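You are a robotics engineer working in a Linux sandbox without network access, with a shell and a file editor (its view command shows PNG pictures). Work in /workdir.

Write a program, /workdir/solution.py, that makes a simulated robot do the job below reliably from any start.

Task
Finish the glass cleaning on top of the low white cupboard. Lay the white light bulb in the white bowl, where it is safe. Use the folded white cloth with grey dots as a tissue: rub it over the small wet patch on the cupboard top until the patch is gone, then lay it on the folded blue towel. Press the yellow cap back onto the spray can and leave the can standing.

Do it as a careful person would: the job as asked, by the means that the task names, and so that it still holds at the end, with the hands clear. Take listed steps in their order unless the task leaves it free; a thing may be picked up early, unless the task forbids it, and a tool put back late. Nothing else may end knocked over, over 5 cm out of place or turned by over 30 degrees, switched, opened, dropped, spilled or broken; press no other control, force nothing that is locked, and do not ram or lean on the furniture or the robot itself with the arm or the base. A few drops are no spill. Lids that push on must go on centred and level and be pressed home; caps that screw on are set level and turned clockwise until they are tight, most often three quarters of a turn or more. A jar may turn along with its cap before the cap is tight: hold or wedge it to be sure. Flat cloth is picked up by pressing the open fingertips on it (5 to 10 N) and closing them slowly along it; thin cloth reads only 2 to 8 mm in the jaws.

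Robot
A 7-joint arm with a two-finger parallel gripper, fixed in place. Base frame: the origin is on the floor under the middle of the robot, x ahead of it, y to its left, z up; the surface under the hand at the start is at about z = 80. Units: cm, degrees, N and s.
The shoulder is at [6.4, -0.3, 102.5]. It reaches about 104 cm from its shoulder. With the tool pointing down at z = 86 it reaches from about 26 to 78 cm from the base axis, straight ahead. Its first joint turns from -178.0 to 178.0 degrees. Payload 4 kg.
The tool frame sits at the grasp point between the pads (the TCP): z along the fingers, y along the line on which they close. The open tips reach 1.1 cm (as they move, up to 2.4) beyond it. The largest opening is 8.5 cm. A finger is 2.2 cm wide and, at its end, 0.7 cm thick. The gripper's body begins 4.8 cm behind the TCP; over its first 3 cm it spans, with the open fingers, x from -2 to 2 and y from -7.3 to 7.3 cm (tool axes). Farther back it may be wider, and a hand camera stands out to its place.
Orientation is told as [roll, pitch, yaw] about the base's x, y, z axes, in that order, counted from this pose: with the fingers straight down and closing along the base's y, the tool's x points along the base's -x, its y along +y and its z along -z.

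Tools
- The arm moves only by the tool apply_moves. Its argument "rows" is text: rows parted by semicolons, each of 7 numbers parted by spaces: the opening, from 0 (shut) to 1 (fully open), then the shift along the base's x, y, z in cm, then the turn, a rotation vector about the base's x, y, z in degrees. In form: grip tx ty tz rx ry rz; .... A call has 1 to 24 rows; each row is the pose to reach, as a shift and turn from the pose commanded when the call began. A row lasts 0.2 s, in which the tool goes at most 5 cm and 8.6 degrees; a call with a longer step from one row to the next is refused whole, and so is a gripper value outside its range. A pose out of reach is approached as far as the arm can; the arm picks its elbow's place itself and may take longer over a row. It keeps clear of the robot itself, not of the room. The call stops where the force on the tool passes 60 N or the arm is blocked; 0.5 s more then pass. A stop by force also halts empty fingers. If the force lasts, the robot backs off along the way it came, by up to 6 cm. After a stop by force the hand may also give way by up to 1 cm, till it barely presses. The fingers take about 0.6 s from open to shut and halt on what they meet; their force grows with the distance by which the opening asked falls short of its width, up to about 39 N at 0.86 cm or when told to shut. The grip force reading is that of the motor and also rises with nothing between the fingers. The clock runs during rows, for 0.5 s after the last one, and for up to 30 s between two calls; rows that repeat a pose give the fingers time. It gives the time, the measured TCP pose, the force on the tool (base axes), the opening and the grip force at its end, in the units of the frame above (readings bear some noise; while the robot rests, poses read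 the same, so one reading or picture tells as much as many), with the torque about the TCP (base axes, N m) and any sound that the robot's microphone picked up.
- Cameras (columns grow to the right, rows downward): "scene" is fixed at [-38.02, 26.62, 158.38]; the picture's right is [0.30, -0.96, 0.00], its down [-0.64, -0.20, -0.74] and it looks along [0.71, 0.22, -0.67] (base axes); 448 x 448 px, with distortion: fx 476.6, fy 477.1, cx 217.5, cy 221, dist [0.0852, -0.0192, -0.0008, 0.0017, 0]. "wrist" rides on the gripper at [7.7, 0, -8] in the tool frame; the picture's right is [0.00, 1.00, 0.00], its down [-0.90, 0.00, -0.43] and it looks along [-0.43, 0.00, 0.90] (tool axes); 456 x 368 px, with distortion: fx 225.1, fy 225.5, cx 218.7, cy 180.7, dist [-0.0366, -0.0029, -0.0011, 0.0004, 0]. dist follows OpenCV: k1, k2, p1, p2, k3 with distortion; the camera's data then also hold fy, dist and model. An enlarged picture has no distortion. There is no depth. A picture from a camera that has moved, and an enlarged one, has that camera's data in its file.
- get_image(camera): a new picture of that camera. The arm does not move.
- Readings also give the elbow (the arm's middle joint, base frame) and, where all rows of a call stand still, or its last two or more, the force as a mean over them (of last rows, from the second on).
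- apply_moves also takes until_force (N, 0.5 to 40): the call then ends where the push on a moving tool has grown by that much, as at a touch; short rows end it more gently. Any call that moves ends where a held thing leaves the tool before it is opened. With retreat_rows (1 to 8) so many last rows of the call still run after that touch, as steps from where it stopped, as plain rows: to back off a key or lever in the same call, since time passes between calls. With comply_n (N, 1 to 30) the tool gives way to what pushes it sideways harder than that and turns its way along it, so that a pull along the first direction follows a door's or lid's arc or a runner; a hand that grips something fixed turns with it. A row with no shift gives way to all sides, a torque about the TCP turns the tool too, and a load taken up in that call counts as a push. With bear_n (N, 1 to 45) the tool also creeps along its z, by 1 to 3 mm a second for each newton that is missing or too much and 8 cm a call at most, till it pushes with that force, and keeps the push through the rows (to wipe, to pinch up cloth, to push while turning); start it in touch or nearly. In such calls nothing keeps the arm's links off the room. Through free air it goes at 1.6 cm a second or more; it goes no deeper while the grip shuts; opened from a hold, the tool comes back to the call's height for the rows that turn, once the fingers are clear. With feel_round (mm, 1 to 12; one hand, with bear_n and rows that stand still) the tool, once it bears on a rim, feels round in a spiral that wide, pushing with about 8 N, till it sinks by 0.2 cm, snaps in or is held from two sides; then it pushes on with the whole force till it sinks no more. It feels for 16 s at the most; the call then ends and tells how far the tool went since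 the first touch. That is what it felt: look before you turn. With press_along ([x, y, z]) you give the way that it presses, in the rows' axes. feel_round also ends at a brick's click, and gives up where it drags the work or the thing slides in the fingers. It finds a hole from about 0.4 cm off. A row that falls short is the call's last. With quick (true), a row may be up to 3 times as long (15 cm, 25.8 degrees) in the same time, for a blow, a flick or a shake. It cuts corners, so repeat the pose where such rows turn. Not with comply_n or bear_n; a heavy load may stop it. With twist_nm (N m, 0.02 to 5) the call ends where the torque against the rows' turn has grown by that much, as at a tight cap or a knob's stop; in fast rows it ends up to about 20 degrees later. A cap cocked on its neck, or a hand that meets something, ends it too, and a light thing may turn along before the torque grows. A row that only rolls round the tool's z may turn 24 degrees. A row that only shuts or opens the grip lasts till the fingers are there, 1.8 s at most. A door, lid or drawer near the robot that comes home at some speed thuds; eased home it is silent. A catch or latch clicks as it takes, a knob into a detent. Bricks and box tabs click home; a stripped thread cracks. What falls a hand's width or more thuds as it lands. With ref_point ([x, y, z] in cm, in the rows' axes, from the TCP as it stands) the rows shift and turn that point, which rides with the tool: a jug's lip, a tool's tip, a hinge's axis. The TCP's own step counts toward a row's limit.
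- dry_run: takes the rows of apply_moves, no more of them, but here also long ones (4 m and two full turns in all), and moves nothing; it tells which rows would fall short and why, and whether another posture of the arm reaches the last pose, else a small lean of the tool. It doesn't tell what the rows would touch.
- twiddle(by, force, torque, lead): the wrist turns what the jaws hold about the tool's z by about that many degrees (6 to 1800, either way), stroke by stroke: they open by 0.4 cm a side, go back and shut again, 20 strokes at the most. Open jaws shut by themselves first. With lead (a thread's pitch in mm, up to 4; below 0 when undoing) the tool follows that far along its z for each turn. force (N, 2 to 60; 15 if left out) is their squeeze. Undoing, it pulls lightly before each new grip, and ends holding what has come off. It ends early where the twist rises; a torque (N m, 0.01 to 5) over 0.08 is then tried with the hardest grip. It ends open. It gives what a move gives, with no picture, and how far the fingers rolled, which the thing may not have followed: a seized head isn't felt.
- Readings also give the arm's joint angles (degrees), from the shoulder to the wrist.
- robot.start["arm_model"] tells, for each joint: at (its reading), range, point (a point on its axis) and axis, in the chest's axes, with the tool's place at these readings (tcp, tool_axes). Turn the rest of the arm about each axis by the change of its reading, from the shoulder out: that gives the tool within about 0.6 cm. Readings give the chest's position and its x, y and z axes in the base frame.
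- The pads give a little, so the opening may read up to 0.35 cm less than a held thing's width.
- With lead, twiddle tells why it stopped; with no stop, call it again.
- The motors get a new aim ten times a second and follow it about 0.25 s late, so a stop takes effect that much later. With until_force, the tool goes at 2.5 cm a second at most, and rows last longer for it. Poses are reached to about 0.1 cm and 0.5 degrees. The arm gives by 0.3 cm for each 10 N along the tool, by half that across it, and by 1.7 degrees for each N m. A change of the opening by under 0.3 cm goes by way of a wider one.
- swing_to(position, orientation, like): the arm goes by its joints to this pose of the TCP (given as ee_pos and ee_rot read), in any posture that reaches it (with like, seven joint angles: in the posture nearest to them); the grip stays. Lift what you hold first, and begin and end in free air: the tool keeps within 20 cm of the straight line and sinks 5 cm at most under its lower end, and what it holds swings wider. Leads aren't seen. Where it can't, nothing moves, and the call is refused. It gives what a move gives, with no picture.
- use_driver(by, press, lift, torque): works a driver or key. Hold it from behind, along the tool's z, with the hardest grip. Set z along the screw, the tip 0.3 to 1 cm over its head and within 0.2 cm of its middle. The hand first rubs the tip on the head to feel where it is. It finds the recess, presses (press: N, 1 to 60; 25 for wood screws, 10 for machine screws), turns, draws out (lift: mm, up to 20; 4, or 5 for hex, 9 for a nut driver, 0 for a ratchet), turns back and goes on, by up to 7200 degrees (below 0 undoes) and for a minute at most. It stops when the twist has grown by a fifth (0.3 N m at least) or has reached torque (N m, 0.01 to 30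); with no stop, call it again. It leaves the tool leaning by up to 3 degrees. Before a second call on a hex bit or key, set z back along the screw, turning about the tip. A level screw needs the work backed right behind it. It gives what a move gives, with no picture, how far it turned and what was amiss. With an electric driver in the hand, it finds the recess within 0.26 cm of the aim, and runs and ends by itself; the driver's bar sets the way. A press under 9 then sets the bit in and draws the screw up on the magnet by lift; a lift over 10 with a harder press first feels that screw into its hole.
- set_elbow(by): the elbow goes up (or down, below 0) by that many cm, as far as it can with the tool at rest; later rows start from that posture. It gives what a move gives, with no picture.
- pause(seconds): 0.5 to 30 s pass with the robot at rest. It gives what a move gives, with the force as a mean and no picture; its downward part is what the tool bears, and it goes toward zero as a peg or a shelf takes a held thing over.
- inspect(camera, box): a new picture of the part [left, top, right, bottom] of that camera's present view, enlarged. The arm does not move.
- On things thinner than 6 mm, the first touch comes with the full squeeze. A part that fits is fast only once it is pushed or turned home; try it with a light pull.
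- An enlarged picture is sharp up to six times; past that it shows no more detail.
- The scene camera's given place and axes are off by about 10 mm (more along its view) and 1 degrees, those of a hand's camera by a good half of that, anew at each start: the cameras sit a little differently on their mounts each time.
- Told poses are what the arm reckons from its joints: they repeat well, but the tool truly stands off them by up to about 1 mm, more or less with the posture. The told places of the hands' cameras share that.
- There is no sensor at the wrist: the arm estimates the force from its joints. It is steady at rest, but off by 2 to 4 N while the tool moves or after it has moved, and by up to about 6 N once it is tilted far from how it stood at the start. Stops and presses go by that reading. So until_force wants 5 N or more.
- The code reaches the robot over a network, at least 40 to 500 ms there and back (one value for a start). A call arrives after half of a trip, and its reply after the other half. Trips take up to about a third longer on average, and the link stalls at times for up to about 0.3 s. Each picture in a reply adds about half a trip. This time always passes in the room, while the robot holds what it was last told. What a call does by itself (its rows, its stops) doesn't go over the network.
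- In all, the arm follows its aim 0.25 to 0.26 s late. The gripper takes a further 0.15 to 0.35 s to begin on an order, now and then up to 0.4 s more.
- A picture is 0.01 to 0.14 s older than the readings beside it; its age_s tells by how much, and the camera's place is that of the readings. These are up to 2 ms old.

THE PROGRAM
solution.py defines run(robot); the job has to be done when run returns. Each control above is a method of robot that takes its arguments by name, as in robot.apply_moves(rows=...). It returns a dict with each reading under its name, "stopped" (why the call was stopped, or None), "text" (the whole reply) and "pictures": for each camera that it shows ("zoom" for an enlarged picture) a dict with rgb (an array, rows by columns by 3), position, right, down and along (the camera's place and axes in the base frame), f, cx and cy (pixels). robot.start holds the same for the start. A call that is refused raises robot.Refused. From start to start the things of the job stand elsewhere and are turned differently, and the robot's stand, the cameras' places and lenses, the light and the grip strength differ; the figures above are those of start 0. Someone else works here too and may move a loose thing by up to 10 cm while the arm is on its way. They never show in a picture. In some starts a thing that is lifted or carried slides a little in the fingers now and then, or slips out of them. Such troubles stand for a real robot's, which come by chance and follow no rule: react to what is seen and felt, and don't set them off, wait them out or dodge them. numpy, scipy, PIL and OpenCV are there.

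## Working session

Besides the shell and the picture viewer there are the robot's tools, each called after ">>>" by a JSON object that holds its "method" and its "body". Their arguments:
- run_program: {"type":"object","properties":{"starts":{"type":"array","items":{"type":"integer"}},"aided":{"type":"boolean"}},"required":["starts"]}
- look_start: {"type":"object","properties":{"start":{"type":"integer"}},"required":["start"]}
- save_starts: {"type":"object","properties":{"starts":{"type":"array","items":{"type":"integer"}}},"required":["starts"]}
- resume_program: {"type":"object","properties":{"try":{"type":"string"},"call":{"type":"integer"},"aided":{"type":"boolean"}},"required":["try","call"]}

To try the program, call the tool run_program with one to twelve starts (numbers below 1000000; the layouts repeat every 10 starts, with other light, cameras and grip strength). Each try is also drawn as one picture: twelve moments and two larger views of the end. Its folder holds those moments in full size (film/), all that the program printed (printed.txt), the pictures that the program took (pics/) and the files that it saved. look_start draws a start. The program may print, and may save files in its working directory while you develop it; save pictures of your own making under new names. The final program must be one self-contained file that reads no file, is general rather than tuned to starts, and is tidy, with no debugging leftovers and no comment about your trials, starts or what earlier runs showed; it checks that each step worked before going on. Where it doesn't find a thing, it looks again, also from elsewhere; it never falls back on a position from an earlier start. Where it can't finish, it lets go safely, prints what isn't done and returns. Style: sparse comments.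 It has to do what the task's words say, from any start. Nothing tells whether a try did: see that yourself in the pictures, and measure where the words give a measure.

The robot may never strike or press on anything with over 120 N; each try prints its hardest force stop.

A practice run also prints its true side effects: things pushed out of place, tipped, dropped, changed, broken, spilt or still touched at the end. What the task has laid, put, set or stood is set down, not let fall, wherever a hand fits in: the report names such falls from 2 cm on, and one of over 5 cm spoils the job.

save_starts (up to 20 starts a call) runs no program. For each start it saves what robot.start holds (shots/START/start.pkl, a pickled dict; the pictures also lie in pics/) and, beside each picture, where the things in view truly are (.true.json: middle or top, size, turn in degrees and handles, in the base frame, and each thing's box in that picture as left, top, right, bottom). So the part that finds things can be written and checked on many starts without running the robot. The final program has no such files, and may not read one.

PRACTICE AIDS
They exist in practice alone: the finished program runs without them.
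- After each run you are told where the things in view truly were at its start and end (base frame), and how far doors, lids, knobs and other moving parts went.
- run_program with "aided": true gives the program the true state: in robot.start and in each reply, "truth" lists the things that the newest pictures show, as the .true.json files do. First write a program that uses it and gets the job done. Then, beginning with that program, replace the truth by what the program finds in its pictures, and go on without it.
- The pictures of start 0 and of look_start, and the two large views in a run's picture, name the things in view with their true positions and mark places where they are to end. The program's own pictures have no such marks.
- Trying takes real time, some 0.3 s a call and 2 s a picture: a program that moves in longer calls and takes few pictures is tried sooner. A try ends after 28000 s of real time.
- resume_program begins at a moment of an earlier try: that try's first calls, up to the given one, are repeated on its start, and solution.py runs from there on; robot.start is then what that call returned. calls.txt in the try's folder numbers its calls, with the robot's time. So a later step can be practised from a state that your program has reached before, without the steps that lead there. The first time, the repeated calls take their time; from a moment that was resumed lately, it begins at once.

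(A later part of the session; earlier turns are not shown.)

```bash
cd /workdir && cat dev/p4_job.py | head -420
```

```text
class Job:
    def __init__(self, robot):
        self.robot = robot
        self.arm = Arm(robot)
        self.world = World(robot.start)
        self.things = self.world.things
        self.mount = np.zeros(6)
        self.held, self.way_back = None, []
        self.finders = {finder.name: finder for finder in FINDERS}
        self.missed = set()
        self.wiped = self.snapped = False

    # Moving

    def travel(self, at, rot, step=4.0):
        arm, loaded = self.arm, self.arm.load is not None
        shape = hand_points(max(arm.width, arm.opening * OPEN))
        if loaded:
            shape, step = np.concatenate([shape, arm.load]), 2.5
        for _ in range(3):
            ways = (self.world.route(arm.pose, (at, rot), shape, (self.held,), loaded, room) for room in ROOMS)
            way = next(filter(None, ways), None)
            stopped = way and arm.follow(way[1:], step)
            if arm.reaches(at, rot):
                return
            if stopped:
                raise Failure(stopped)
            if loaded:
                arm.raise_elbow()
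            else:
                self.look_out(self.world.outward(at))
        raise Failure("the arm does not get there")

    def swing(self, at, rot, wrist):
        """Goes by the joints, high above the things, to or near a pose, elbow up and with about these wrist angles."""
        arm, shoulder = self.arm, self.world.shoulder
        if arm.at[2] < HIGH:
            arm.line(at_height(arm.at, HIGH))
        for aside, lift, swivel in itertools.product((0.0, -12.0, -25.0), (0.0, 5.0), (0.0, -25.0)):
            goal = shoulder + turn(UP, aside) @ (at - shoulder) + lift * UP, turn(UP, aside) @ rot
            toward = float(self.world.outward(goal[0] - self.world.hand * goal[1][:, 2]))
            with suppress(self.robot.Refused):
                return arm.swing(*goal, [toward + swivel / 2, 10.0, swivel, 100.0, *wrist])
        raise Failure("the arm cannot swing there")

    def look_out(self, toward):
        """Unwinds the arm, with the wrist camera looking down from high up."""
        rot = leaning(toward, 26.0)
        camera = at_height(self.world.shoulder + 51.0 * heading(toward), TOP_Z + 47.0)
        self.swing(camera - rot @ CAMERA_AT, rot, WRIST_DOWN)

    def choose(self, cost, at, rot, shape, room, skip=(), moves=((0.0 * UP, 0.0, 0.0),)):
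        """The cheapest pose that is clear and in reach after each move: a shift, a turn and a loss of tilt."""
        shifts, turns, tips = (np.array(part, float) for part in zip(*moves))
        at, rot = at[:, None] + shifts, turn(UP, turns) @ rot[:, None] @ turn([0.0, -1.0, 0.0], tips)
        fine = self.world.spare(at, rot).min(1) > 0.6
        for k in np.flatnonzero(fine)[np.argsort(cost[fine], kind="stable")]:
            if self.world.clearance(at[k], rot[k], shape, skip).min() >= room:
                return k
        raise Failure("found no pose that is clear and within reach")

    def pose_above(self, target, height, side=0.0):
        """Has the wrist camera over a point, with the point well clear of the fingers in its picture."""
        back, tilt, swing, extra = grid([4, 8, 12, 17, 23, 30], [20, 28, 36, 44, 52], [0, -20, 20, -40, 40], [0, 4, 9])
        toward = self.world.outward(target) + swing + side
        rot = leaning(toward, tilt)
        at = target + (height + extra)[:, None] * UP - back[:, None] * heading(toward) - rot @ CAMERA_AT
        above_centre = np.degrees(np.arctan2(back, height + extra)) - (tilt - 25.6)
        cost = back + extra + 0.15 * np.abs(swing) + 0.5 * np.abs(above_centre - 10.0)
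        k = self.choose(cost, at, rot, hand_points(OPEN), 3.0)
        return at[k], rot[k]

    def go_above(self, target, height, side=0.0):
        self.arm.opening = 1.0
        if self.arm.wound_up():
            self.look_out(self.world.outward(target))
        self.travel(*self.pose_above(target, height, side))

    def close_in(self, at, rot):
        for _ in range(2):
            self.arm.line(at, rot, 0.5, until_force=8.0)
            if self.arm.reaches(at, rot, 0.4):
                return
        if not self.arm.reaches(at, rot, 0.8):
            raise Failure("the hand met something")

    def lower(self, at, rot):
        """Goes down gently till the held thing touches, or a little past the place where it should."""
        for _ in range(3):
            self.arm.line(at - 1.2 * UP, rot, 0.3, until_force=5.0)
            if self.arm.at[2] < at[2] + 1.5:
                return
        raise Failure(f"something is in the way of the {self.held}")

    def hold(self, name, widths, load, way_back):
        if not widths[0] < self.arm.width < widths[1]:
            self.missed.add(name)
            raise Failure(f"missed the {name}")
        self.held, self.arm.load, self.way_back = name, load, way_back

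    def let_go(self, width, rows=1):
        self.held = None
        self.arm.grip(width, rows)

    def recover(self):
        """Puts back what the hand holds and takes the open hand away."""
        arm = self.arm
        try:
            if arm.load is not None:
                self.travel(*self.way_back[0])
                arm.follow(self.way_back[1:], 0.5, until_force=6.0)
        except Failure:
            if arm.load is not None:
                self.let_down()
        if arm.load is None:
            self.things.pop(self.held, None)
        self.let_go(max(arm.width + 1.4, arm.opening * OPEN))
        if arm.at[2] < TOP_Z + CAN_HEIGHT + 6.0:
            arm.line(arm.at - 5.0 * arm.rot[:, 2] + 2.0 * UP, step=0.5, until_force=12.0)

    def let_down(self):
        self.arm.load = None
        self.arm.line(at_height(self.arm.at, TOP_Z + 2.0), step=0.5, until_force=5.0)

    # Looking

    def view(self):
        view = View(self.robot.get_image(camera="wrist")["pictures"]["wrist"], self.arm)
        view.remount(self.mount)
        return view

    def scan(self, views, wanted=None, anywhere=False):
        """Notes where the views show the things, nearest to the camera first; tells whether the wanted one is seen."""
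        arm, found = self.arm, False
        for view in views:
            view.hide_fingers()
            if arm.load is not None:
                view.hide(arm.at + arm.load @ arm.rot.T)
        for name, finder in self.finders.items():
            last = self.things.get(name)
            if name == self.held:
                continue
            expected = last and any(view.shows(last.at) for view in views)
            if name == wanted:
                ranges = [None if anywhere else 14.0]
                found = (name == "can" and self.spot(views, VALVE, ranges)) or self.spot(views, finder, ranges)
            elif anywhere and (expected or not last):
                self.spot(views, finder, [1.5, 14.0, None])
            elif expected and name not in ("bulb", "patch"):
                self.spot(views, finder, [1.5, 14.0])
            if name in self.things and name != "patch":
                for view in views:
                    view.hide(hull(name, self.things[name]), filled=name != "bowl")
        return found

    def spot(self, views, finder, ranges):
        """Searches ever wider (None: all over) round a thing's last place; in that place less evidence will do."""
        last = self.things.get(finder.name)
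        for within in ranges if last else [None]:
            fits = [locate(view, self.world, finder, within and last, within) for view in views]
            thing, quality = max(fits, key=lambda fit: fit[1])
            if quality > finder.least - 0.12 * bool(last and norm(thing.at - last.at) < 1.5):
                if finder.name == "cap" and last:
                    thing.axis = last.axis
                    if abs(last.axis[2]) < 0.5:
                        thing = locate_lying_cap(views, thing.at, bearing(last.axis) + np.array([0.0, 90.0]))[0]
                self.things[finder.name] = thing
                return True
        return False

    def look(self, name):
        return self.scan([self.view()], name)

    def survey_views(self, side=0.0):
        spots = self.world.top.place(np.array([22.0, 17.0, 30.0]), np.array([22.0, 52.0, 66.0]))
        views = []
        for spot in spots[::1 if norm(spots[0] - self.arm.at) < norm(spots[-1] - self.arm.at) else -1]:
            self.go_above(spot, 42.0, side)
            views.append(self.view())
        return views

    def find_top(self):
        """Finds the cupboard top, the camera's seat on the hand and the things."""
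        world, scene = self.world, self.robot.start["pictures"]["scene"]
        ahead = world.outward(scene["position"] + scene["along"] * (TOP_Z - scene["position"][2]) / scene["along"][2])
        views, middles = [], []
        for side in (-5.0, -35.0, -20.0, 10.0, -55.0, 25.0):
            self.look_out(min(ahead, 80.0) + side)
            views.append(self.view())
            views[-1].hide_fingers()
            top, quality = find_top(views, world.shoulder)
            middles.append(top.place(TOP_DEPTH / 2, TOP_LENGTH / 2))
            if len(views) > 1 and norm(middles[-1] - middles[-2]) < 3.0 and quality > 0.35:
                break
        else:
            raise Failure("cannot find the cupboard top")
        world.top = top
        views += self.survey_views()
        self.mount = find_mount(views)
        for view in views:
            view.remount(self.mount)
            view.hide_fingers()
        world.top = find_top(views, world.shoulder)[0]
        self.scan(views, anywhere=True)
        for side in (-30.0, 30.0):
            if len(self.things) < len(FINDERS):
                self.survey(side=side)

    def survey(self, wanted=None, side=0.0):
        self.scan(self.survey_views(side), wanted, anywhere=True)

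    def find(self, name):
        """Looks at a thing from above where it was last seen, then from elsewhere."""
        for side in (0.0, -35.0, 35.0):
            if side or name not in self.things:
                self.survey(name, side / 2)
            if name in self.things:
                self.go_above(self.things[name].at, VIEW_HEIGHT[name], side)
                if self.look(name):
                    return self.things[name]
        raise Failure(f"cannot find the {name}")

    def approach(self, name, plan):
        """Goes to the stand-off pose of a plan until the thing is seen to be where the plan had it."""
        def unmoved():
            return norm(self.things[name].at - before.at) < 0.6 and self.things[name].axis @ before.axis > 0.95

        hidden = False
        for _ in range(5):
            before = self.things[name]
            at, rot, back, width = plan()
            if abs(self.arm.width - width) > 0.3:
                self.arm.grip(width)
            self.travel(at + back, rot)
            if not (self.look(name) or hidden):
                self.find(name)
                hidden = unmoved()
            elif unmoved():
                return at + self.things[name].at - before.at, rot, back
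        raise Failure(f"the {name} is not where it was seen")

    def bring(self, name, stand_off, sighted):
        """Carries the held thing toward another till that is seen in its place, or has been found there twice over."""
        for _ in range(4):
            before = self.things[name]
            self.travel(*stand_off())
            if not sighted() and name not in self.missed:
                self.missed.add(name)
                break
            if norm(self.things[name].at - before.at) < 1.5:
                return
        raise Failure(f"the {name} is not where it was seen")

    def close_to(self, name, other, within):
        return (name in self.things and other in self.things
                and norm(flat(self.things[name].at - self.things[other].at)) < within)

    # The bulb

    def plan_bulb_grip(self):
        """Across the globe. In a tight spot the hand opens less, stops short or comes in off centre."""
        bulb, world = self.things["bulb"], self.world
        swings = [0, -10, 10, -20, 20, -35, 35, -50, 50, -70, 70, -90, 90]
        swing, tilt, spin = grid(swings, np.arange(0, 71, 5), np.arange(-120, 121, 10))
        rot = leaning(world.outward(bulb.at) + swing, tilt, spin)
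        skew = np.degrees(np.arcsin(np.abs(rot[:, :, 1] @ bulb.axis)))
        cost = np.interp(skew, [0, 24, 36, 52], [0, 0.5, 1.3, 5.0]) + 0.0005 * tilt ** 2 + 0.003 * np.abs(spin)
        keep = (skew < 52.0) & (world.spare(bulb.at, rot) > 0.8)
        rot, cost, best = rot[keep], cost[keep], (-np.inf, None)
        jaws = (OPEN, 0.0), (7.4, 0.0), (7.2, -0.35), (7.2, 0.35), (6.6, 0.0)
        for short, (width, aside) in itertools.product((0.2, 0.6), jaws):
            flaw = 0.5 * short + 0.4 * (OPEN - width) + abs(aside)
            if best[0] > 2.6 - flaw:
                continue
            at = bulb.at + rot @ [0.0, aside, -short]
            gaps = world.gaps(at, rot, np.concatenate([hand_points(width), hand_points(2 * GLOBE)]), ("bulb",))
            under = gaps.pop("top")
            room = np.min(list(gaps.values()), 0)
            score = np.minimum(room, 2.0) + 3.0 * np.minimum(room - 0.6, 0) + 1.5 * np.minimum(under, 0.7) - cost - flaw
            score[(room < 0.0) | (under < 0.15)] = -np.inf
            for k in np.argsort(-score)[:25]:
                if score[k] <= best[0]:
                    break
                back = -10.0 * rot[k, :, 2]
                way = at[k] + np.array([0.3, 0.6, 1.0])[:, None] * back
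                clear = world.clearance(way, rot[[k] * 3], hand_points(width), ("bulb",))
                if (clear > [0.5, 1.0, 1.5]).all() and world.spare(way, rot[k]).min() > 0.6:
                    best = score[k], (at[k], rot[k], back, width)
        if best[1] is None:
            raise Failure("found no way to grip the bulb")
        return best[1]

    def plan_bulb_rest(self, centre, axis):
        """A pose that rests the held bulb in the bowl; its centre and axis are given in the tool frame."""
        bowl, world = self.things["bowl"], self.world
        swing, tilt, spin = grid(np.arange(-90, 91, 15), np.arange(0, 49, 8), np.arange(-120, 121, 15))
        rot = leaning(world.outward(bowl.at) + swing, tilt, spin)
        slope = np.degrees(np.arcsin((rot @ axis)[:, 2]))
        keep = (np.abs(slope - 5.0) < 40.0) & (np.abs(world.roll(bowl.at, rot) - world.roll(*self.arm.pose)) < 110.0)
        rot, slope = rot[keep], slope[keep]
        at = bowl.at + 1.7 * unit(flat(rot @ axis)) - rot @ centre
        body = at[:, None] + revolved(centre, axis, BULB, 12) @ np.swapaxes(rot, 1, 2) - bowl.at
        at[:, 2] += (np.interp(norm(body[..., :2]), BOWL[:, 1], BOWL[:, 0]) - body[..., 2]).max(1)
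        room = world.clearance(at, rot, hand_points(7.2), ("bulb",))
        turning = angle_between(rot, self.arm.rot)
        cost = 0.002 * (slope - 5.0) ** 2 + 0.004 * turning - np.minimum(room, 1.6)
        k = self.choose(cost, at, rot, hand_points(7.2), 0.3, ("bulb",), lifts(0, 5, 10))
        return at[k], rot[k]

    def shift_can(self):
        """Makes way for the hand by setting the can a little further from the bulb."""
        arm, world, can = self.arm, self.world, self.find("can")
        spots = can.at + 4.0 * ring(16)
        room = world.clearance(spots, turn(UP, np.zeros(16)), CAN_RADIUS * ring(12) + UP, ("can", "top"))
        gain = norm(spots - self.things["bulb"].at) + np.interp(room, [-3.0, 1.0, 4.0], [-40.0, 0.0, 1.5])
        shift = spots[np.argmax(gain)] - can.at

        def plan():
            swing, tilt = grid(np.arange(-90, 91, 15), [40, 50])
            rot = leaning(world.outward(can.at) + swing, tilt)
            at = np.tile(self.things["can"].at + 15.3 * UP, (len(rot), 1))
            k = self.choose(np.abs(swing) + tilt, at, rot, hand_points(OPEN), 1.0, ("can",), lifts(0, 12))
            return at[k], rot[k], 7.0 * UP - 4.0 * rot[k, :, 2], OPEN

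        at, rot, back = self.approach("can", plan)
        arm.line(at + 0.6 * back, rot)
        self.close_in(at, rot)
        arm.grip(2 * CAN_RADIUS - 1.3, 3)
        self.hold("can", (5.0, 6.0), (hull("can", self.things["can"]) - at) @ rot, [(at + 0.6 * UP, rot), arm.pose])
        arm.follow([(at + 0.6 * UP, rot), (at + 0.6 * UP + shift, rot)], 0.5)
        arm.line(at + shift, rot, 0.3, until_force=5.0)
        self.let_go(OPEN, 3)
        self.things["can"] = Thing(self.things["can"].at + shift)
        arm.line(arm.at + back, step=1.0)

    def bulb_stowed(self):
        return self.close_to("bulb", "bowl", 6.0)

    def stow_bulb(self):
        arm = self.arm
        if "bowl" in self.missed or "bowl" not in self.things:
            self.find("bowl")
        self.find("bulb")
        if self.bulb_stowed():
            return
        if self.close_to("can", "bulb", 16.0):
            try:
                self.plan_bulb_grip()
            except Failure:
                return self.shift_can()
        at, rot, back = self.approach("bulb", self.plan_bulb_grip)
        arm.line(at + 0.4 * back, rot)
        self.close_in(at, rot)
        arm.grip(2 * GLOBE - 0.9, 3)
        centre, axis = (self.things["bulb"].at - arm.at) @ arm.rot * [1, 0, 1], self.things["bulb"].axis @ arm.rot
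        lifted = arm.at + 1.5 * UP + 0.1 * back, rot
        straight = unit(axis * [1, 0, 1])  # The jaws may turn a bulb that lies askew.
        load = np.concatenate([revolved(centre, axis, BULB), revolved(centre - straight, straight, BULB)])
        self.hold("bulb", (5.3, 6.8), load, [lifted, arm.pose])
        arm.line(*lifted, 0.7)

        def above_bowl():
            at, rot = self.plan_bulb_rest(centre, axis)
            return at + 9.0 * UP, rot

        self.bring("bowl", above_bowl, lambda: self.look("bowl"))
        at, rot = self.plan_bulb_rest(centre, axis)
        arm.follow([(at + 9.0 * UP, rot), (at + 3.5 * UP, rot)])
        self.lower(at, rot)
        self.let_go(7.2, 2)
        self.things["bulb"] = Thing(arm.at + arm.rot @ centre, arm.rot @ axis)
        arm.line(arm.at + 9.0 * UP)
        self.find("bulb")

    # The cloth

    def cloth_room(self, centres, yaws, half=CLOTH_HALF):
        """How far the cloth, lying at each of these places, stays from the other things."""
        outline = rectangle([half] * 2, 7)[0] + 1.0 * UP
        return self.world.clearance(at_height(centres, TOP_Z), turn(UP, yaws), outline, ("cloth", "top", "handles"))

    def press_cloth(self, spot, strokes, step, spin=0.0):
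        """Bears on the cloth with both fingertips in line with the first stroke, and makes the strokes."""
        arm, width = self.arm, 5.6
        side, tilt, flip = grid([-90, 90, -60, 60, -120, 120, 0, 180], [0, 12, 24, 36], [0, 180])
        rot = leaning(bearing(strokes[0]) + side - spin / 2, tilt, flip)
        lift = CLOTH_THICK + finger_reach(width) * np.cos(np.radians(tilt)) + 1.1 * np.sin(np.radians(tilt))
        at = at_height(spot, TOP_Z) + lift[:, None] * UP
        cost = tilt + np.abs(np.abs(side) - 90) + 0.05 * angle_between(rot, arm.rot)
        moves = lifts(5, 0) + [(strokes[0] / 2, spin / 2, 0.0)] + [(stroke, spin, 0.0) for stroke in strokes]
        k = self.choose(cost, at, rot, hand_points(width), 1.2, ("cloth",), moves)
        at, rot = at[k], rot[k]
        arm.opening = width / OPEN
        self.travel(at + 5.0 * UP, rot)
        arm.line(at + 0.4 * UP, rot, 1.0, until_force=12.0)
        pressing = dict(bear_n=9.0, press_along=[0, 0, -1])
        arm.stay(6, **pressing)
        arm.send(*trace([(arm.at + shift, turn(UP, by) @ rot) for shift, by, _ in moves[1:]], step, 4.0), **pressing)
        arm.line(arm.at + 4.0 * UP)

    def drag_cloth(self, goal, spin=0.0):
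        """One drag toward a place, round what is in the way. The cloth lags behind the fingers."""
        cloth, top = self.things["cloth"], self.world.top
        now = bearing(cloth.axis)
        start, end = (cloth.at, turn(UP, now)), (at_height(goal, cloth.at[2]), turn(UP, now + spin))
        best = None
        for via in [None, *top.place(*grid(np.arange(6.0, 31.0, 3.0), np.arange(38.0, 73.0, 4.0)), cloth.at[2])]:
            way = [start, end] if via is None else [start, (via, start[1]), end]
            at, rot = trace(way, 2.0, 10.0)
            cost = norm(np.diff([pose[0] for pose in way], axis=0)).sum() + 3.0 * len(way)
            cost += 10.0 * np.maximum(1.2 - self.cloth_room(at, bearing(rot[:, :, 0])), 0).sum()
            if (best is None or cost < best[0]) and (via is None or norm(via - cloth.at) > 4.0):
                best = cost, way
        target, spin = best[1][1][0], spin * (len(best[1]) == 2)
        length, along = min(norm(target - cloth.at), 18.0), unit(target - cloth.at)
        stroke = min(1.2 * length + 0.3, max(top.run_out(cloth.at, along, CLOTH_DROOP + 0.3), length))
        behind = max(0.1 * stroke, stroke + 5.0 - top.run_out(cloth.at, along, 0.0))
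        free = min(top.run_out(cloth.at, -along, 0.0) - 4.5, self.cloth_room(cloth.at[None], [now], 0.0)[0] - 3.4)
```

```bash
cd /workdir && sed -n 420,770p dev/p4_job.py; cat dev/p5_run.py
```

```text
        free = min(top.run_out(cloth.at, -along, 0.0) - 4.5, self.cloth_room(cloth.at[None], [now], 0.0)[0] - 3.4)
        self.press_cloth(cloth.at - max(min(behind, free, 3.5), -5.5) * along, [stroke * along], 0.5, 1.3 * spin)
        self.things["cloth"] = Thing(cloth.at + length * along, heading(now + spin))

    def slide_cloth(self, goal, tolerance):
        for _ in range(6):
            cloth = self.find("cloth")
            if norm(flat(goal - cloth.at)) < tolerance:
                return cloth
            self.drag_cloth(goal)
        raise Failure("the cloth does not follow")

    def uncover(self, spot):
        aside = self.world.top.place(*grid(np.arange(7.0, 30.0, 2.0), np.arange(20.0, 72.0, 2.0)))
        aside = aside[norm(flat(aside - spot)) > 18.0]
        room = self.cloth_room(aside, np.full(len(aside), bearing(self.things["cloth"].axis)))
        cost = norm(aside - spot) + 0.5 * norm(aside - self.edge_spot().at) - 5.0 * np.minimum(room, 2.5)
        self.slide_cloth(aside[np.argmin(cost)], 3.0)

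    def rub(self, spot):
        """Rubs the cloth to and fro over a spot, where and how it has the most room."""
        top, yaw = self.world.top, bearing(self.things["cloth"].axis)
        u, v, way = grid(np.arange(-4, 5), np.arange(-4, 5), top.angle + np.array([90, 60, 120, 30, 150, 0]))
        centres, along = spot + np.outer(u, top.axes[0]) + np.outer(v, top.axes[1]), 4.0 * heading(way)
        room = np.min([self.cloth_room(centres + side * along, np.full(len(u), yaw)) for side in (-1, 1)], 0)
        room = np.min([room, top.margin(centres + along) - 4.0, top.margin(centres - along) - 4.0], 0)
        k = np.argmin(np.hypot(u, v) - 3.0 * np.minimum(room, 2.5))
        cloth = self.slide_cloth(centres[k], 2.0)
        self.press_cloth((cloth.at + spot) / 2, [along[k], -along[k]] * 4 + [0.0 * UP], 0.9)

    def still_wet(self, patch):
        """A spot of the patch that is still wet, or None."""
        for side in (0.0, 35.0, -35.0):
            self.go_above(patch.at, VIEW_HEIGHT["patch"], side)
            view = self.view()
            self.scan([view])
            spot, tint = wettest(view, patch)
            if np.isfinite(tint):
                return spot if tint > 0.02 else None
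        raise Failure("the patch is out of sight")

    def wipe(self):
        if "patch" not in self.things:
            try:
                self.find("patch")
            except Failure:
                return self.uncover(self.find("cloth").at)
        if "cloth" not in self.things:
            self.find("cloth")
        spot = patch = self.things["patch"]
        for _ in range(3):
            self.rub(spot.at)
            self.uncover(patch.at)
            spot = self.still_wet(patch)
            if spot is None:
                self.wiped = True
                return

    def edge_spot(self):
        """The cloth as it should lie for the grip, with a corner standing out over the front edge."""
        top = self.world.top
        spots = [Thing(top.place(4.6, v), heading(top.angle + 65.0)) for v in (67.0, 71.0, 63.0, 59.0, 55.0)]
        return next(filter(self.plan_cloth_grip, spots), spots[0])

    def plan_cloth_grip(self, cloth):
        """A nearly level grip along the front edge on the corner that stands out; None if there is none."""
        top, world = self.world.top, self.world
        centre = top.local(cloth.at)
        u, v, swing, tilt = grid(np.arange(-3.6, -1.9, 0.4), centre[1] + np.arange(-9.0, 3.0, 0.75),
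                                 [75, 82, 89], [64, 70, 76])
        at, rot = top.place(u, v, TOP_Z + 1.3), leaning(top.angle + swing, tilt, 90.0)
        pad = at[:, None] + grid([-1.1, 1.1], [0.0], [-0.6, 2.2]).T @ np.swapaxes(rot, 1, 2) - cloth.at
        inside = CLOTH_HALF - np.abs(pad @ np.array([cloth.axis, np.cross(UP, cloth.axis)]).T).max((1, 2))
        sweep = np.concatenate([hand_points(CLOTH_GAP), hand_points(2.0)])
        palm = at[:, None] + sweep[sweep[:, 2] < -4.0] @ np.swapaxes(rot, 1, 2)
        fine = (inside > 0.3) & (distance_to("cloth", cloth, palm).min(1) > 0.5)
        at, rot, cost = at[fine], rot[fine], (-np.minimum(inside, 1.6) - 0.02 * tilt)[fine]
        cost -= 1.5 * np.minimum(world.gaps(at, rot, sweep)["top"], 1.0) + 0.2 * np.minimum(world.spare(at, rot), 3.0)
        inward = top.axes[0]
        moves = [(10.0 * UP - 5.0 * inward, 24.0, 0.0), (-7.5 * inward, 15.0, 0.0), *lifts(0)]
        with suppress(Failure):
            k = self.choose(cost, at, rot, sweep, 0.6, ("cloth",), moves)
            return [(at[k] + shift, turn(UP, by) @ rot[k]) for shift, by, _ in moves]

    def present_cloth(self):
        """Slides the cloth till a corner stands out over the front edge, another one after a miss; returns the grip."""
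        top, goal = self.world.top, self.edge_spot()
        for _ in range(10):
            cloth, missed = self.find("cloth"), "cloth" in self.missed
            self.missed.discard("cloth")
            if missed or top.margin(cloth.at) < CLOTH_DROOP:
                self.drag_cloth(goal.at + [6.4, -4.0, 0.0] @ top.axes, 55.0 * missed)
                continue
            grip = top.margin(cloth.at) < 8.0 and self.plan_cloth_grip(cloth)
            if grip:
                return grip
            self.drag_cloth(goal.at, askew(bearing(goal.axis) - bearing(cloth.axis)))
        raise Failure("the cloth does not come to the edge")

    def take_cloth(self):
        """Grips the cloth at the front edge and lifts it; returns how it lay from the hand."""
        grip = self.present_cloth()
        arm, top, cloth = self.arm, self.world.top, self.things["cloth"]
        arm.opening = CLOTH_GAP / OPEN
        self.swing(at_height(grip[0][0], HIGH), grip[0][1], WRIST_LEVEL)
        arm.follow(grip[:2])
        self.close_in(*grip[2])
        arm.grip(0.0, 3)
        spread = flat(cloth.at - arm.at)
        inward = unit(spread)
        hanging = grid([-2, 4, 10], [-9, -4, 0, 4, 9], [0, -7, -CLOTH_HANG]).T
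        rise = [(arm.at + shift, arm.rot) for shift in (5.0 * UP + inward, (CLOTH_HANG + 2.0) * UP + 7.0 * top.axes[0])]
        self.hold("cloth", (1.2, 4.5), hanging @ np.array([inward, np.cross(UP, inward), UP]) @ arm.rot,
                  [(rise[1][0] + 6.0 * top.axes[0], arm.rot), (arm.at + 2.5 * UP + 6.0 * top.axes[0], arm.rot)])
        arm.follow(rise, 1.5)
        return spread

    def plan_drape(self, gripped, spread):
        """The last pose of laying the cloth on the towel, and the way in which the cloth lies from the hand."""
        towel = self.things["towel"]
        swing = np.arange(-90.0, 91.0, 10.0)
        rot, ahead = turn(UP, swing) @ gripped, turn(UP, swing) @ spread
        at = at_height(towel.at, TOP_Z + TOWEL_HEIGHT + 3.5) - ahead
        cost = -np.abs(unit(ahead) @ towel.axis) - 0.1 * np.minimum(self.world.spare(at, rot), 4.0)
        k = self.choose(cost, at, rot, hand_points(3.6), 1.0, ("cloth", "towel"), lifts(0, DRAPE))
        return at[k], rot[k], unit(ahead[k])

    def cloth_laid(self):
        if not self.close_to("cloth", "towel", 9.0):
            return False
        cloth, towel = self.things["cloth"], self.things["towel"]
        return abs((cloth.at - towel.at) @ np.cross(UP, towel.axis)) < 6.5

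    def lay_cloth(self):
        arm = self.arm
        if "cloth" not in self.things:
            self.finders["cloth"] = CRUMPLED_CLOTH
            self.find("cloth")
        if self.cloth_laid():
            return
        self.find("towel")
        spread, gripped = self.take_cloth(), arm.rot

        def above_towel():
            at, rot, ahead = self.plan_drape(gripped, spread)
            return at + DRAPE * UP + 7.0 * ahead, rot

        def sighted():
            view = self.view()
            view.hide_fingers()
            towel, quality = locate(view, self.world, TOWEL_CORNER, self.things["towel"])
            if quality > TOWEL_CORNER.least and norm(towel.at - self.things["towel"].at) > 3.0:
                self.things["towel"] = towel
            return quality > TOWEL_CORNER.least

        self.bring("towel", above_towel, sighted)
        at, rot, ahead = self.plan_drape(gripped, spread)
        arm.follow([(at + 8.0 * UP + 6.5 * ahead, rot), (at + 1.0 * UP, rot)], 1.0)
        self.lower(at, rot)
        arm.line(arm.at + 0.8 * UP)
        self.let_go(3.6)
        self.things["cloth"] = Thing(self.things["towel"].at + TOWEL_HEIGHT * UP, ahead)
        away = arm.at - 7.0 * unit(ahead + flat(rot[:, 2])) + UP
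        arm.follow([(away, rot), (away + 6.0 * UP, rot)])
        self.find("cloth")

    # The cap

    def plan_cap_grip(self):
        """The fingers close on a level line, and lean as far as the arm needs to reach the top of the can."""
        cap, world = self.things["cap"], self.world
        if cap.axis[2] > 0.5:
            tilts = [tilt for tilt in range(12, 49, 6) if self.can_seat(leaning(0.0, tilt))]
            swing, tilt = grid(np.arange(-120, 121, 10), tilts or [30.0])
            rot, cost = leaning(world.outward(cap.at) + swing, tilt), 0.01 * np.abs(swing) + 0.04 * np.abs(tilt - 30.0)
        else:
            toward, tilt = grid(fallen_bearings(cap, 90), np.arange(-35, 56, 5))
            rot = leaning(toward, tilt)
            cost = 0.04 * np.abs(tilt) + 0.01 * angle(heading(toward), heading(world.outward(cap.at)))
        for width, lift, room in ((OPEN, 0.3, 1.0), (7.2, 0.3, 0.7), (6.8, 1.0, 0.2), (6.3, 1.5, 0.0)):
            at, shape = np.tile(cap.at + lift * UP, (len(rot), 1)), hand_points(width)
            roomy = np.minimum(world.clearance(at, rot, shape, ("cap", "top")), 2.5)
            with suppress(Failure):
                k = self.choose(cost - roomy, at, rot, shape, room, ("cap", "top"), lifts(0, 4, 10))
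                return at[k], rot[k], 6.0 * UP - 5.0 * rot[k, :, 2], width
        raise Failure("found no way to grip the cap")

    def grip_cap(self, plan):
        """Lifts the cap; returns its centre and axis in the tool frame."""
        arm = self.arm
        at, rot, back = self.approach("cap", plan)
        arm.line(at + 0.3 * back, rot)
        self.close_in(at, rot)
        arm.grip(2 * CAP_RADIUS - 1.3, 2)
        centre, axis = (self.things["cap"].at - arm.at) @ arm.rot * [1, 0, 1], self.things["cap"].axis @ arm.rot
        lifted = arm.at + 4.0 * UP, arm.rot
        self.hold("cap", (4.9, 6.0), revolved(centre, axis, CAP), [lifted, arm.pose])
        arm.line(*lifted, 1.0)
        return centre, axis

    def put_cap_down(self, spot, rots, centre, axis):
        """Sets the held cap on the top, in the nearest of these turns of the hand."""
        arm = self.arm
        at = at_height(spot, TOP_Z + CAP_HEIGHT / 2) - rots @ centre
        k = self.choose(angle_between(rots, arm.rot), at, rots, hand_points(7.2), 0.3, ("cap", "top"), lifts(0, 4))
        self.travel(at[k] + 4.0 * UP, rots[k])
        self.lower(at[k], rots[k])
        self.let_go(7.2, 2)
        self.things["cap"] = Thing(at[k] + rots[k] @ centre, rots[k] @ axis)
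        arm.line(arm.at + 4.0 * UP - 5.0 * arm.rot[:, 2], step=1.0)

    def tipping_place(self, spots, bearings, *rooms):
        """Where, along which bearing and from which tilt on the hand can lean over by a right angle."""
        k, toward, tilt = grid(range(len(spots)), bearings, [45, 55, 65])
        at, rot = spots[k.astype(int)], leaning(toward, tilt)
        cost = 0.1 * norm(at - self.things["cap"].at) + 0.05 * tilt
        for by in (0, 90):
            cost -= np.minimum(self.world.spare(at, leaning(toward, tilt - by)), 5.0)
        moves = [(lift * UP, 0.0, by) for lift, by in ((0, 0), (8, 0), (4, 30), (4, 60), (8, 90), (0, 90))]
        for room in rooms:
            with suppress(Failure):
                k = self.choose(cost, at, rot, hand_points(OPEN), room, ("cap", "top"), moves)
                return at[k], toward[k], tilt[k]
        raise Failure("found no room to turn the cap")

    def tip_cap(self):
        """Turns the fallen cap by a right angle toward upright."""
        def plan():
            cap = self.things["cap"]
            at, toward, tilt = self.tipping_place(cap.at[None] + 0.2 * UP, fallen_bearings(cap, 180), 1.0)
            ends[:] = sorted(leaning(toward, [tilt, tilt - 90.0]), key=lambda rot: rot[:, 2] @ cap.axis)
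            return at, ends[0], 5.0 * UP - 5.0 * ends[0][:, 2], OPEN

        ends = []
        centre, axis = self.grip_cap(plan)
        self.put_cap_down(self.things["cap"].at, ends[1][None], centre, axis)

    def shift_cap(self):
        """Takes the fallen cap to where it can be tipped."""
        spots = self.world.top.place(*grid(np.arange(10, 31, 3), np.arange(34, 71, 4)), TOP_Z + CAP_HEIGHT / 2)
        spot, toward, _ = self.tipping_place(spots, np.arange(0, 360, 15), 3.5, 2.5, 1.7)
        turns = toward - fallen_bearings(self.things["cap"], 180)
        centre, axis = self.grip_cap(self.plan_cap_grip)
        swing, tip = grid(turns, np.arange(-55, 56, 5))
        rots = turn(UP, swing) @ self.arm.rot @ turn([0.0, 1.0, 0.0], tip)
        self.put_cap_down(spot, rots[(tip == 0) | (abs(axis[1]) > 0.9)], centre, axis)

    def stand_cap(self):
        """Finds the cap, and stands it up if it has fallen over."""
        for _ in range(7):
            seen = self.find("cap")
            cap = self.things["cap"] = cap_posture(self.view(), seen)
            if cap.axis[2] > 0.5:
                return
            try:
                self.tipping_place(cap.at[None], fallen_bearings(cap, 180), 1.5)
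            except Failure:
                self.shift_cap()
            else:
                self.tip_cap()
        raise Failure("the cap does not stand upright")

    def can_seat(self, gripped):
        with suppress(Failure):
            return self.plan_cap_seat(gripped, np.zeros(3))

    def plan_cap_seat(self, gripped, centre):
        """The pose that has the cap on the can, for a cap at this place in the tool, level as it was gripped."""
        can = self.things["can"]
        swing = np.array([0.0, -15, 15, -30, 30, -50, 50])
        rot = turn(UP, self.world.outward(can.at) + swing - bearing(gripped[:, 0])) @ gripped
        at = at_height(can.at, TOP_Z + CAN_SEAT + CAP_HEIGHT / 2) - rot @ centre
        k = self.choose(np.abs(swing), at, rot, hand_points(7.5), 0.7, ("cap", "can"), lifts(0, 5))
        return at[k], rot[k]

    def cap_fitted(self):
        return self.snapped and self.close_to("cap", "can", 1.5)

    def fit_cap(self):
        arm = self.arm
        if "can" in self.missed or "can" not in self.things:
            self.find("can")
        self.stand_cap()
        centre, gripped = self.grip_cap(self.plan_cap_grip)[0], arm.rot

        def before_can(back=7.0):
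            at, rot = self.plan_cap_seat(gripped, centre)
            return at + 5.0 * UP - back * unit(flat(rot[:, 0])), rot

        def sighted():
            view = self.view()
            seen, quality = locate_held_cap(view, arm.at + arm.rot @ centre)
            if quality > 0.5:
                centre[:] = (seen - arm.at) @ arm.rot
            if self.scan([view], "can"):
                return True
            self.travel(*before_can(16.0))
            return self.look("can")

        self.bring("can", before_can, sighted)
        at, rot = self.plan_cap_seat(gripped, centre)
        arm.follow([(at + 4.5 * UP, rot)])
        arm.line(at + 3.0 * UP, rot, 1.0)
        arm.heard = ""
        arm.line(at - 1.0 * UP, rot, 0.3, until_force=6.0)
        for force in (15.0, 26.0):
            arm.line(arm.at - 2.5 * UP, step=0.15, until_force=force)
            self.snapped = "snap" in arm.heard
            if self.snapped:
                break
        else:
            arm.line(at + 4.5 * UP, rot, 1.0)
            raise Failure("the cap did not snap on")
        self.let_go(7.5)
        self.things["cap"] = Thing(arm.at + arm.rot @ centre)
        arm.line(arm.at + 4.0 * UP - 6.0 * arm.rot[:, 2])
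        self.look("cap")

    # The whole

    def attempt(self, step, done, tries=6):
        for _ in range(tries):
            if done():
                return
            try:
                step()
            except (Failure, self.robot.Refused) as trouble:
                print(f"{step.__name__}: {trouble}")
                self.recover()

    def run(self):
        steps = [(self.stow_bulb, self.bulb_stowed, "the bulb is not in the bowl"),
                 (self.wipe, lambda: self.wiped, "the patch is not wiped away"),
                 (self.lay_cloth, self.cloth_laid, "the cloth is not on the towel"),
                 (self.fit_cap, self.cap_fitted, "the cap is not on the can")]
        self.attempt(self.find_top, lambda: self.things)
        for _ in range(2 if self.things else 0):
            for step, done, _ in steps:
                self.attempt(step, done)
            with suppress(Failure):
                self.survey()
            if all(done() for _, done, _ in steps):
                break
        print("; ".join(f"NOT DONE: {what}" for _, done, what in steps if not done()) or "done")


def run(robot):
    Job(robot).run()
```

```bash
cd /workdir && cat dev/p3_plan.py; cat tmp/ed.py; cat dev/spy.py
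```

```text
class Top:
    """The cupboard top: u runs from the front edge to the wall, v from the right end to the left."""

    def __init__(self, corner, angle):
        self.corner, self.angle = flat(corner), angle
        self.axes = np.array([heading(angle), heading(angle + 90.0), UP])

    def place(self, u, v, z=TOP_Z):
        return self.corner + np.stack(np.broadcast_arrays(u, v, z), -1) @ self.axes

    def local(self, p):
        return (p - self.corner) @ self.axes.T

    def margin(self, p):
        u, v = self.local(p)[..., 0], self.local(p)[..., 1]
        return np.minimum(np.minimum(u, TOP_DEPTH - u), np.minimum(v, TOP_LENGTH - v))

    def run_out(self, start, along, margin):
        """How far one can go from a point till one comes this near to the edge ahead."""
        steps = np.arange(0.0, 100.0, 0.25)
        return steps[self.margin(start + steps[:, None] * along) >= margin].max(initial=0.0)


def outside(*excess):
    """Signed distance from a box or a cylinder, given how far a point exceeds each of its bounds."""
    excess = np.stack(excess)
    return np.sqrt((np.maximum(excess, 0) ** 2).sum(0)) + np.minimum(excess.max(0), 0)


def distance_to(name, thing, p):
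    d = p - thing.at
    r, z = norm(d[..., :2]), p[..., 2] - TOP_Z
    if name == "can":
        return outside(r - CAN_RADIUS, z - CAN_HEIGHT)
    if name == "cap":
        along = d @ thing.axis
        return outside(norm(d - along[..., None] * thing.axis) - CAP_RADIUS, np.abs(along) - CAP_HEIGHT / 2)
    if name == "bulb":
        along = np.clip(d @ thing.axis, -6.3, 0.0)
        return norm(d - along[..., None] * thing.axis) - np.interp(along, [-6.3, -4.0, 0.0], [1.4, 1.6, GLOBE])
    if name == "bowl":
        fine = np.linspace(0, len(BOWL) - 1, 21)
        wall = np.stack([np.interp(fine, np.arange(len(BOWL)), column) for column in BOWL.T], -1)
        gap = outside(r - BOWL_RADIUS, z - BOWL_HEIGHT)
        hollow = (r < BOWL[-1, 1]) & (z < 16) & (z > np.interp(r, BOWL[:, 1], BOWL[:, 0]))
        gap[hollow] = np.hypot(z[hollow, None] - wall[:, 0], r[hollow, None] - wall[:, 1]).min(-1)
        return gap
    half, height = (TOWEL_HALF, TOWEL_HEIGHT) if name == "towel" else ((CLOTH_HALF, CLOTH_HALF), CLOTH_THICK)
    across = np.cross(UP, thing.axis)
    return outside(np.abs(d @ thing.axis) - half[0], np.abs(d @ across) - half[1], z - height)


class World:
    """Where things were last seen, and how near a pose of the hand comes to them."""

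    def __init__(self, start):
        model = start["arm_model"]
        joints = np.array(model["point"]) + start["chest position"]
        self.shoulder = joints[1]
        self.upper_arm, self.forearm = norm(joints[3] - joints[1]), norm(joints[5] - joints[3])
        self.hand = norm(np.array(model["tcp"]) - model["point"][5])
        self.top = None
        self.things = {}
        self.rng = np.random.default_rng(0)

    def outward(self, p):
        return bearing(p - self.shoulder)

    def roll(self, at, rot):
        """How far the hand is turned from having its camera on the outward side."""
        return (bearing(rot[..., 0]) - self.outward(at) + 180.0) % 360.0 - 180.0

    def support(self, p, skip=None):
        """The height of the top under each point, with the towel and the cloth where they lie."""
        z = np.full(p.shape[:-1], TOP_Z)
        for name, height in (("towel", TOWEL_HEIGHT), ("cloth", CLOTH_THICK)):
            if name in self.things and name != skip:
                z += height * (distance_to(name, self.things[name], at_height(p, TOP_Z)) < -0.8)
        return z

    def resting(self, name, trials):
        """The place and axis that a thing has when it rests at each (x, y, bearing), on whatever is there."""
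        at, axis = at_height(trials, TOP_Z), heading(trials[:, 2])

        def over(other, within):
            return other in self.things and norm(flat(at - self.things[other].at)) < within

        if name in ("cloth", "bulb", "cap"):
            at[:, 2] = self.support(at, name)
        if name == "cap":
            at[:, 2] += CAP_HEIGHT / 2 + CAN_SEAT * over("can", 2.5)
            return at, 0.0 * axis + UP
        if name == "bulb":
            along, radius = BULB[[7, 8, 11]].T
            at[:, 2] += GLOBE
            neck = self.support(at[:, None] + along[:, None] * axis[:, None]) + radius
            rise = ((neck - at[:, 2:]) / along).min(1).clip(-0.7, 0.5)
            in_bowl = over("bowl", 7.0)
            at[:, 2] += 1.1 * in_bowl
            axis = unit(axis + np.outer(1.1 * rise - 0.14 * in_bowl, UP))
        return at, axis

    def gaps(self, at, rot, shape, skip=()):
        """The least distance from each obstacle, for each of several poses."""
        p = at[:, None] + shape @ np.swapaxes(rot, 1, 2)
        gaps = {"robot": outside(norm((p - self.shoulder)[..., :2]) - 10.0, p[..., 2] - 110.0)}
        if self.top is None:
            gaps["top"] = p[..., 2] - TOP_Z - CAN_HEIGHT
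        else:
            u, v, z = np.moveaxis(self.top.local(p), -1, 0)
            middle = np.abs(v - TOP_LENGTH / 2)
            gaps["top"] = outside(-u, middle - TOP_LENGTH / 2, z - TOP_Z)
            gaps["handles"] = outside(-u - 4.0, middle - 8.0, z - TOP_Z + 5.0)
            gaps["wall"] = np.minimum(TOP_DEPTH + 1.0 - u, TOP_LENGTH + 16.0 - v)
            gaps["rack"] = outside(-u, v + 2.0, z - TOP_Z - 4.0)
            for name, thing in self.things.items():
                if name not in skip and name != "patch":
                    gaps[name] = distance_to(name, thing, p)
        return {name: gap.min(1) for name, gap in gaps.items() if name not in skip}

    def clearance(self, at, rot, shape, skip=()):
        return np.min(list(self.gaps(at, rot, shape, skip).values()), 0)

    def spare(self, at, rot):
        """Room left, roughly in cm, in the arm's reach, in its wrist joints and from the mast, with the elbow up."""
        fingers = rot[..., 2]
        wrist = at - self.hand * fingers
        length, along = norm(wrist - self.shoulder), unit(wrist - self.shoulder)
        lift = unit(UP - along * along[..., 2:])
        cosine = np.clip((self.forearm ** 2 + length ** 2 - self.upper_arm ** 2) / (2 * self.forearm * length), -1, 1)
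        forearm = along * cosine[..., None] - lift * np.sqrt(1 - cosine ** 2)[..., None]
        elbow, hinge = wrist - self.forearm * forearm, unit(np.cross(fingers, forearm))
        twist, bend, roll = angle(hinge, np.cross(along, lift)), angle(forearm, fingers), angle(hinge, rot[..., 1])
        links = np.array([a + part * (b - a) for a, b in ((self.shoulder, elbow), (elbow, wrist), (wrist, at))
                          for part in (0.25, 0.5, 0.75, 1.0)])
        head = np.maximum(np.abs(links - MAST_HEAD) - [0.0, 4.5, 0.0], 0)
        return np.min([self.upper_arm + self.forearm - 1.0 - length, length - 26.5,
                       norm(flat(wrist - self.shoulder)) - 15.0,
                       norm(flat(links - MAST)).min(0) - 9.5, norm(head).min(0) - 13.5,
                       (112.0 - bend) / 4, (bend - 10.0) / 4, (150.0 - roll) / 4, (150.0 - twist) / 4], 0)

    def route(self, start, goal, shape, skip, keep_low, room):
        """A short clear way from one pose to another, by a search over scattered way points; None if none is found."""
        ends = np.array([start[0], goal[0]]), np.array([start[1], goal[1]])
        end_gaps = self.gaps(*ends, shape, skip)
        least_spare = min(0.5, self.spare(*ends).min() - 0.3)

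        def clear(at, rot):
            slack = 0.15 * norm(at[:, None] - ends[0]) - 0.15
            gaps = self.gaps(at, rot, shape, skip)
            fine = [gaps[name] >= np.minimum(room, (end_gaps[name] + slack).min(1)) for name in gaps]
            return np.all(fine, 0) & (self.spare(at, rot) >= least_spare)

        def passable(a, b):
            at, rot = trace([a, b], 2.0, 7.0)
            return all(clear(at[k::3], rot[k::3]).all() for k in range(min(3, len(at))))

        if passable(start, goal):
            return [start, goal]
        rng = self.rng
        part = rng.uniform(-0.4, 1.4, 700).clip(0, 1)
        at, rot = between(start, goal, part)
        at += rng.uniform([-1, -1, -0.1], [1, 1, 1], at.shape) * rng.choice([5.0, 10.0, 17.0, 28.0], (len(at), 1))
        keep = np.flatnonzero(clear(at, rot))[:200]
        poses = [start, goal, *zip(at[keep], rot[keep])]
        at = np.array([pose[0] for pose in poses])
        cost = norm(at[:, None] - at) + 0.5 * keep_low * np.abs(at[:, None, 2] - at[:, 2]) + 2.0
        queue, reached = [(0.0, 0.0, [0])], set()
        for _ in range(900):
            while queue and queue[0][2][-1] in reached:
                heapq.heappop(queue)
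            if not queue:
                break
            _, spent, path = heapq.heappop(queue)
            last = path[-1]
            if last and not passable(poses[path[-2]], poses[last]):
                continue
            if last == 1:
                return [poses[k] for k in path]
            reached.add(last)
            for k, total in enumerate(spent + cost[last]):
                detour = 0.02 * cost[last, k] ** 2 * (k != 1)
                heapq.heappush(queue, (total + detour + 1.5 * cost[k, 1] * (k != 1), total, path + [k]))
        return None


class Arm:
    def __init__(self, robot):
        self.robot = robot
        self.opening = 1.0
        self.load = None
        self.heard = ""
        self.take(robot.start)

    def take(self, reply):
        self.joints = reply["joint angles"]
        self.at = np.array(reply["ee_pos"], float)
        self.rot = Rotation.from_euler("xyz", reply["ee_rot"], degrees=True).as_matrix() @ TOOL_DOWN
        self.width = reply["gripper_width"]
        self.heard += str(reply.get("heard") or "")
        if self.load is not None and self.width < self.opening * OPEN + 0.35:
            self.load = None
            raise Failure("it slipped out of the fingers")
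        return reply["stopped"] or ""

    @property
    def pose(self):
        return self.at, self.rot

    def send(self, at, rot, openings=None, **options):
        """Passes through the given poses; returns why the robot stopped, if it did."""
        openings = np.full(len(at), self.opening) if openings is None else openings
        origin, done = self.pose, 0
        for _ in range(len(at) // 24 + 8):
            part = slice(done, done + 24)
            shifts = flat(at[part] - origin[0]) if "bear_n" in options else at[part] - origin[0]
            turns = Rotation.from_matrix(rot[part] @ origin[1].T).as_rotvec(degrees=True)
            rows = np.column_stack([openings[part], shifts, turns])
            text = "; ".join(" ".join(f"{value:.3f}" for value in row) for row in rows)
            self.opening = float(rows[-1, 0])
            stopped = self.take(self.robot.apply_moves(rows=text, **options))
            if "left the tool" in stopped:
                origin, done = self.pose, done + int(re.search(r"row (\d+)", stopped + " row 1")[1]) - 1
            elif stopped or done + 24 >= len(at):
                break
            else:
                origin, done = (at[part][-1], rot[part][-1]), done + 24
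        return stopped

    def follow(self, poses, step=2.0, **options):
        at, rot = trace([self.pose, *poses], step, 7.0)
        return self.send(np.concatenate([at, at[-1:]]), np.concatenate([rot, rot[-1:]]), **options)

    def line(self, at, rot=None, step=2.0, **options):
        return self.follow([(at, self.rot if rot is None else rot)], step, **options)

    def stay(self, rows, openings=None, **options):
        return self.send(np.array([self.at] * rows), np.array([self.rot] * rows), openings, **options)

    def grip(self, width, rows=1):
        self.load = None
        openings = np.linspace(self.opening, np.clip(width / OPEN, 0, 1), rows + 1)[1:]
        self.stay(rows + 1, np.append(openings, openings[-1]))

    def swing(self, at, rot, like):
        orientation = Rotation.from_matrix(rot @ TOOL_DOWN.T).as_euler("xyz", degrees=True)
        self.take(self.robot.swing_to(position=at.tolist(), orientation=orientation.tolist(), like=like))

    def raise_elbow(self):
        self.take(self.robot.set_elbow(by=30.0))

    def reaches(self, at, rot, within=1.0):
        return norm(self.at - at) < within and angle_between(self.rot, rot) < 4.0

    def wound_up(self):
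        _, _, swivel, _, twist, bend, roll = self.joints
        return bend < 0 or max(abs(swivel), abs(twist), abs(roll)) > 120
def sub(path, old, new):
    path='/workdir/dev/'+path+'.py'; s=open(path).read()
    assert s.count(old)==1, (path, old, s.count(old))
    open(path,'w').write(s.replace(old,new))
def between(path, a, b, new):
    path='/workdir/dev/'+path+'.py'; s=open(path).read()
    assert s.count(a)==1, (path, a, s.count(a))
    i=s.index(a); j=s.index(b,i+1) if b else len(s)
    open(path,'w').write(s[:i]+new+s[j:])


import pickle, time, traceback, os
NAMES = {'light bulb':'bulb','serving bowl':'bowl','folded cleaning cloth':'cloth','folded hand towel':'towel','furniture polish can':'can','lid':'cap'}
class Spy:
    def __init__(s, robot):
        s.r=robot; s.start=robot.start; s.Refused=robot.Refused; s.log=[]; s.calls=[]; s.tr={}; s.last=robot.start; s.tag=''; s.n=0; s.job=None; s.note(robot.start)
    def note(s, r):
        for t in r.get('truth') or []:
            if t['name'] in NAMES:
                n=NAMES[t['name']]; o=s.tr.get(n)
                if o and norm(np.array(o['centre'])-t['centre'])>0.6 and norm(np.array(o['centre'])-s.last['ee_pos'])>13 and norm(np.array(t['centre'])-s.last['ee_pos'])>13:
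                    print('  MOVED',n,o['centre'],o['yaw'],'->',t['centre'],t['yaw'],t['tilt'],'call',s.n,'hand',s.last['ee_pos'])
                s.tr[n]=t
    def __getattr__(s, name):
        def call(**kw):
            try: r=getattr(s.r,name)(**kw); s.n+=1
            except s.Refused as e: print('  refused after call',s.n,name,str(e)[:60],{k:np.round(v).tolist() for k,v in kw.items() if k!='rows'},np.round(s.last['joint angles'])); raise
            if 'ee_pos' in r: s.last=r
            s.note(r)
            s.calls.append(dict(n=s.n,name=name,kw=kw,r={k:v for k,v in r.items() if k!='pictures'},tr=dict(s.tr),where=[f.name for f in traceback.extract_stack()[-9:-1]]))
            if r.get('heard') or (r['stopped'] and 'as much as was asked' not in r['stopped'] and not('left the tool' in r['stopped'] and r['gripper_width']>5.5 and r['grip_force']<6)) or any('out of reach' in k for k in r): print('  call',s.n,r.get('heard'),(r['stopped'] or '')[:60],r.get('ee_pos'),r.get('gripper_width'),[v for k,v in r.items() if 'out of reach' in k] or '')
            for pic in r['pictures'].values():
                s.log.append(dict(tag='/'.join(f.name for f in traceback.extract_stack()[-5:-2]),pic=pic,n=s.n,pos=np.array(s.last['ee_pos']),ee_rot=s.last['ee_rot'],w=s.last['gripper_width'],tr=dict(s.tr),truth=r.get('truth'),fits=[]))
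            return r
        return call
    def save(s):
        j=s.job
        pickle.dump(dict(start=s.start,log=s.log,calls=s.calls,mount=j.mount,top=j.world.top and (j.world.top.corner,j.world.top.angle)),open('log.pkl','wb'))
def true_thing(n,t):
    c=np.array(t['centre'])
    if n=='bulb':
        h=heading(t['yaw']); return Thing(c+2.15*h, h*np.cos(np.radians(14))+UP*np.sin(np.radians(14)))
    if n=='cap': return Thing(c)
    if n in('can','bowl'): return Thing(at_height(c,80))
    return Thing(at_height(c,80 if n=='towel' else c[2]-1),heading(t['yaw']))
def true_top(tr):
    A=tr['towel']['yaw']+180; b=np.array(tr['bowl']['centre'])
    return Top(b-33.2*heading(A)-15*heading(A+90),A)
SPY=[None]
_locate=locate
def locate(view,world,finder,near=None,within=14.0):
    th,q=_locate(view,world,finder,near,within); s=SPY[0]
    if s:
        for l in s.log[::-1]:
            if l['pic'] is view.picture: l['fits'].append((finder.name,finder.signs.__name__,finder.share,near is not None,th.at,th.axis,q)); break
    return th,q
class Dev(Job):
    def spot(self,views,finder,ranges):
        last=self.things.get(finder.name); ok=Job.spot(self,views,finder,ranges); s=self.robot; n=finder.name
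        if ok:
            th=self.things[n]; err=norm(flat(th.at-true_thing(n,s.tr[n]).at)) if n in s.tr else 0
            jump=last is not None and norm(flat(th.at-last.at))>(5 if n=='cloth' else 2.5)
            if err>{'cloth':2.5,'towel':2}.get(n,1.2) or jump: print('  spot',n,'pic',len(s.log)-1,'err %.1f'%err,'at',self.world.top.local(th.at).round(1),'from',last and self.world.top.local(last.at).round(1))
        return ok
    def look(self,name):
        ok=Job.look(self,name)
        if not ok: print('  not seen',name,'pic',len(self.robot.log)-1,[round(float(f[-1]),2) for f in self.robot.log[-1]['fits'] if f[0]==name])
        return ok
    def attempt(self,step,done,tries=6):
        if done(): return
        t=time.process_time(); Job.attempt(self,step,done,tries); s=self.robot
        print(step.__name__,'ok' if done() else 'FAILED','call',s.n,'pic',len(s.log),'t',s.last['clock'],'cpu %.0f'%(time.process_time()-t))
        if step.__name__=='find_top' and self.things: print('  ',{n:self.world.top.local(t.at)[:2].round(1).tolist() for n,t in self.things.items()})
    def recover(self):
        print('   call',self.robot.n,[f'{f.name}:{f.lineno}' for f in traceback.extract_tb(__import__('sys').exc_info()[2])][1:],self.arm.at,self.arm.width)
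        Job.recover(self)
def run(robot):
    SPY[0]=robot=Spy(robot); robot.job=job=Dev(robot)
    try: job.run()
    finally: robot.save()
```

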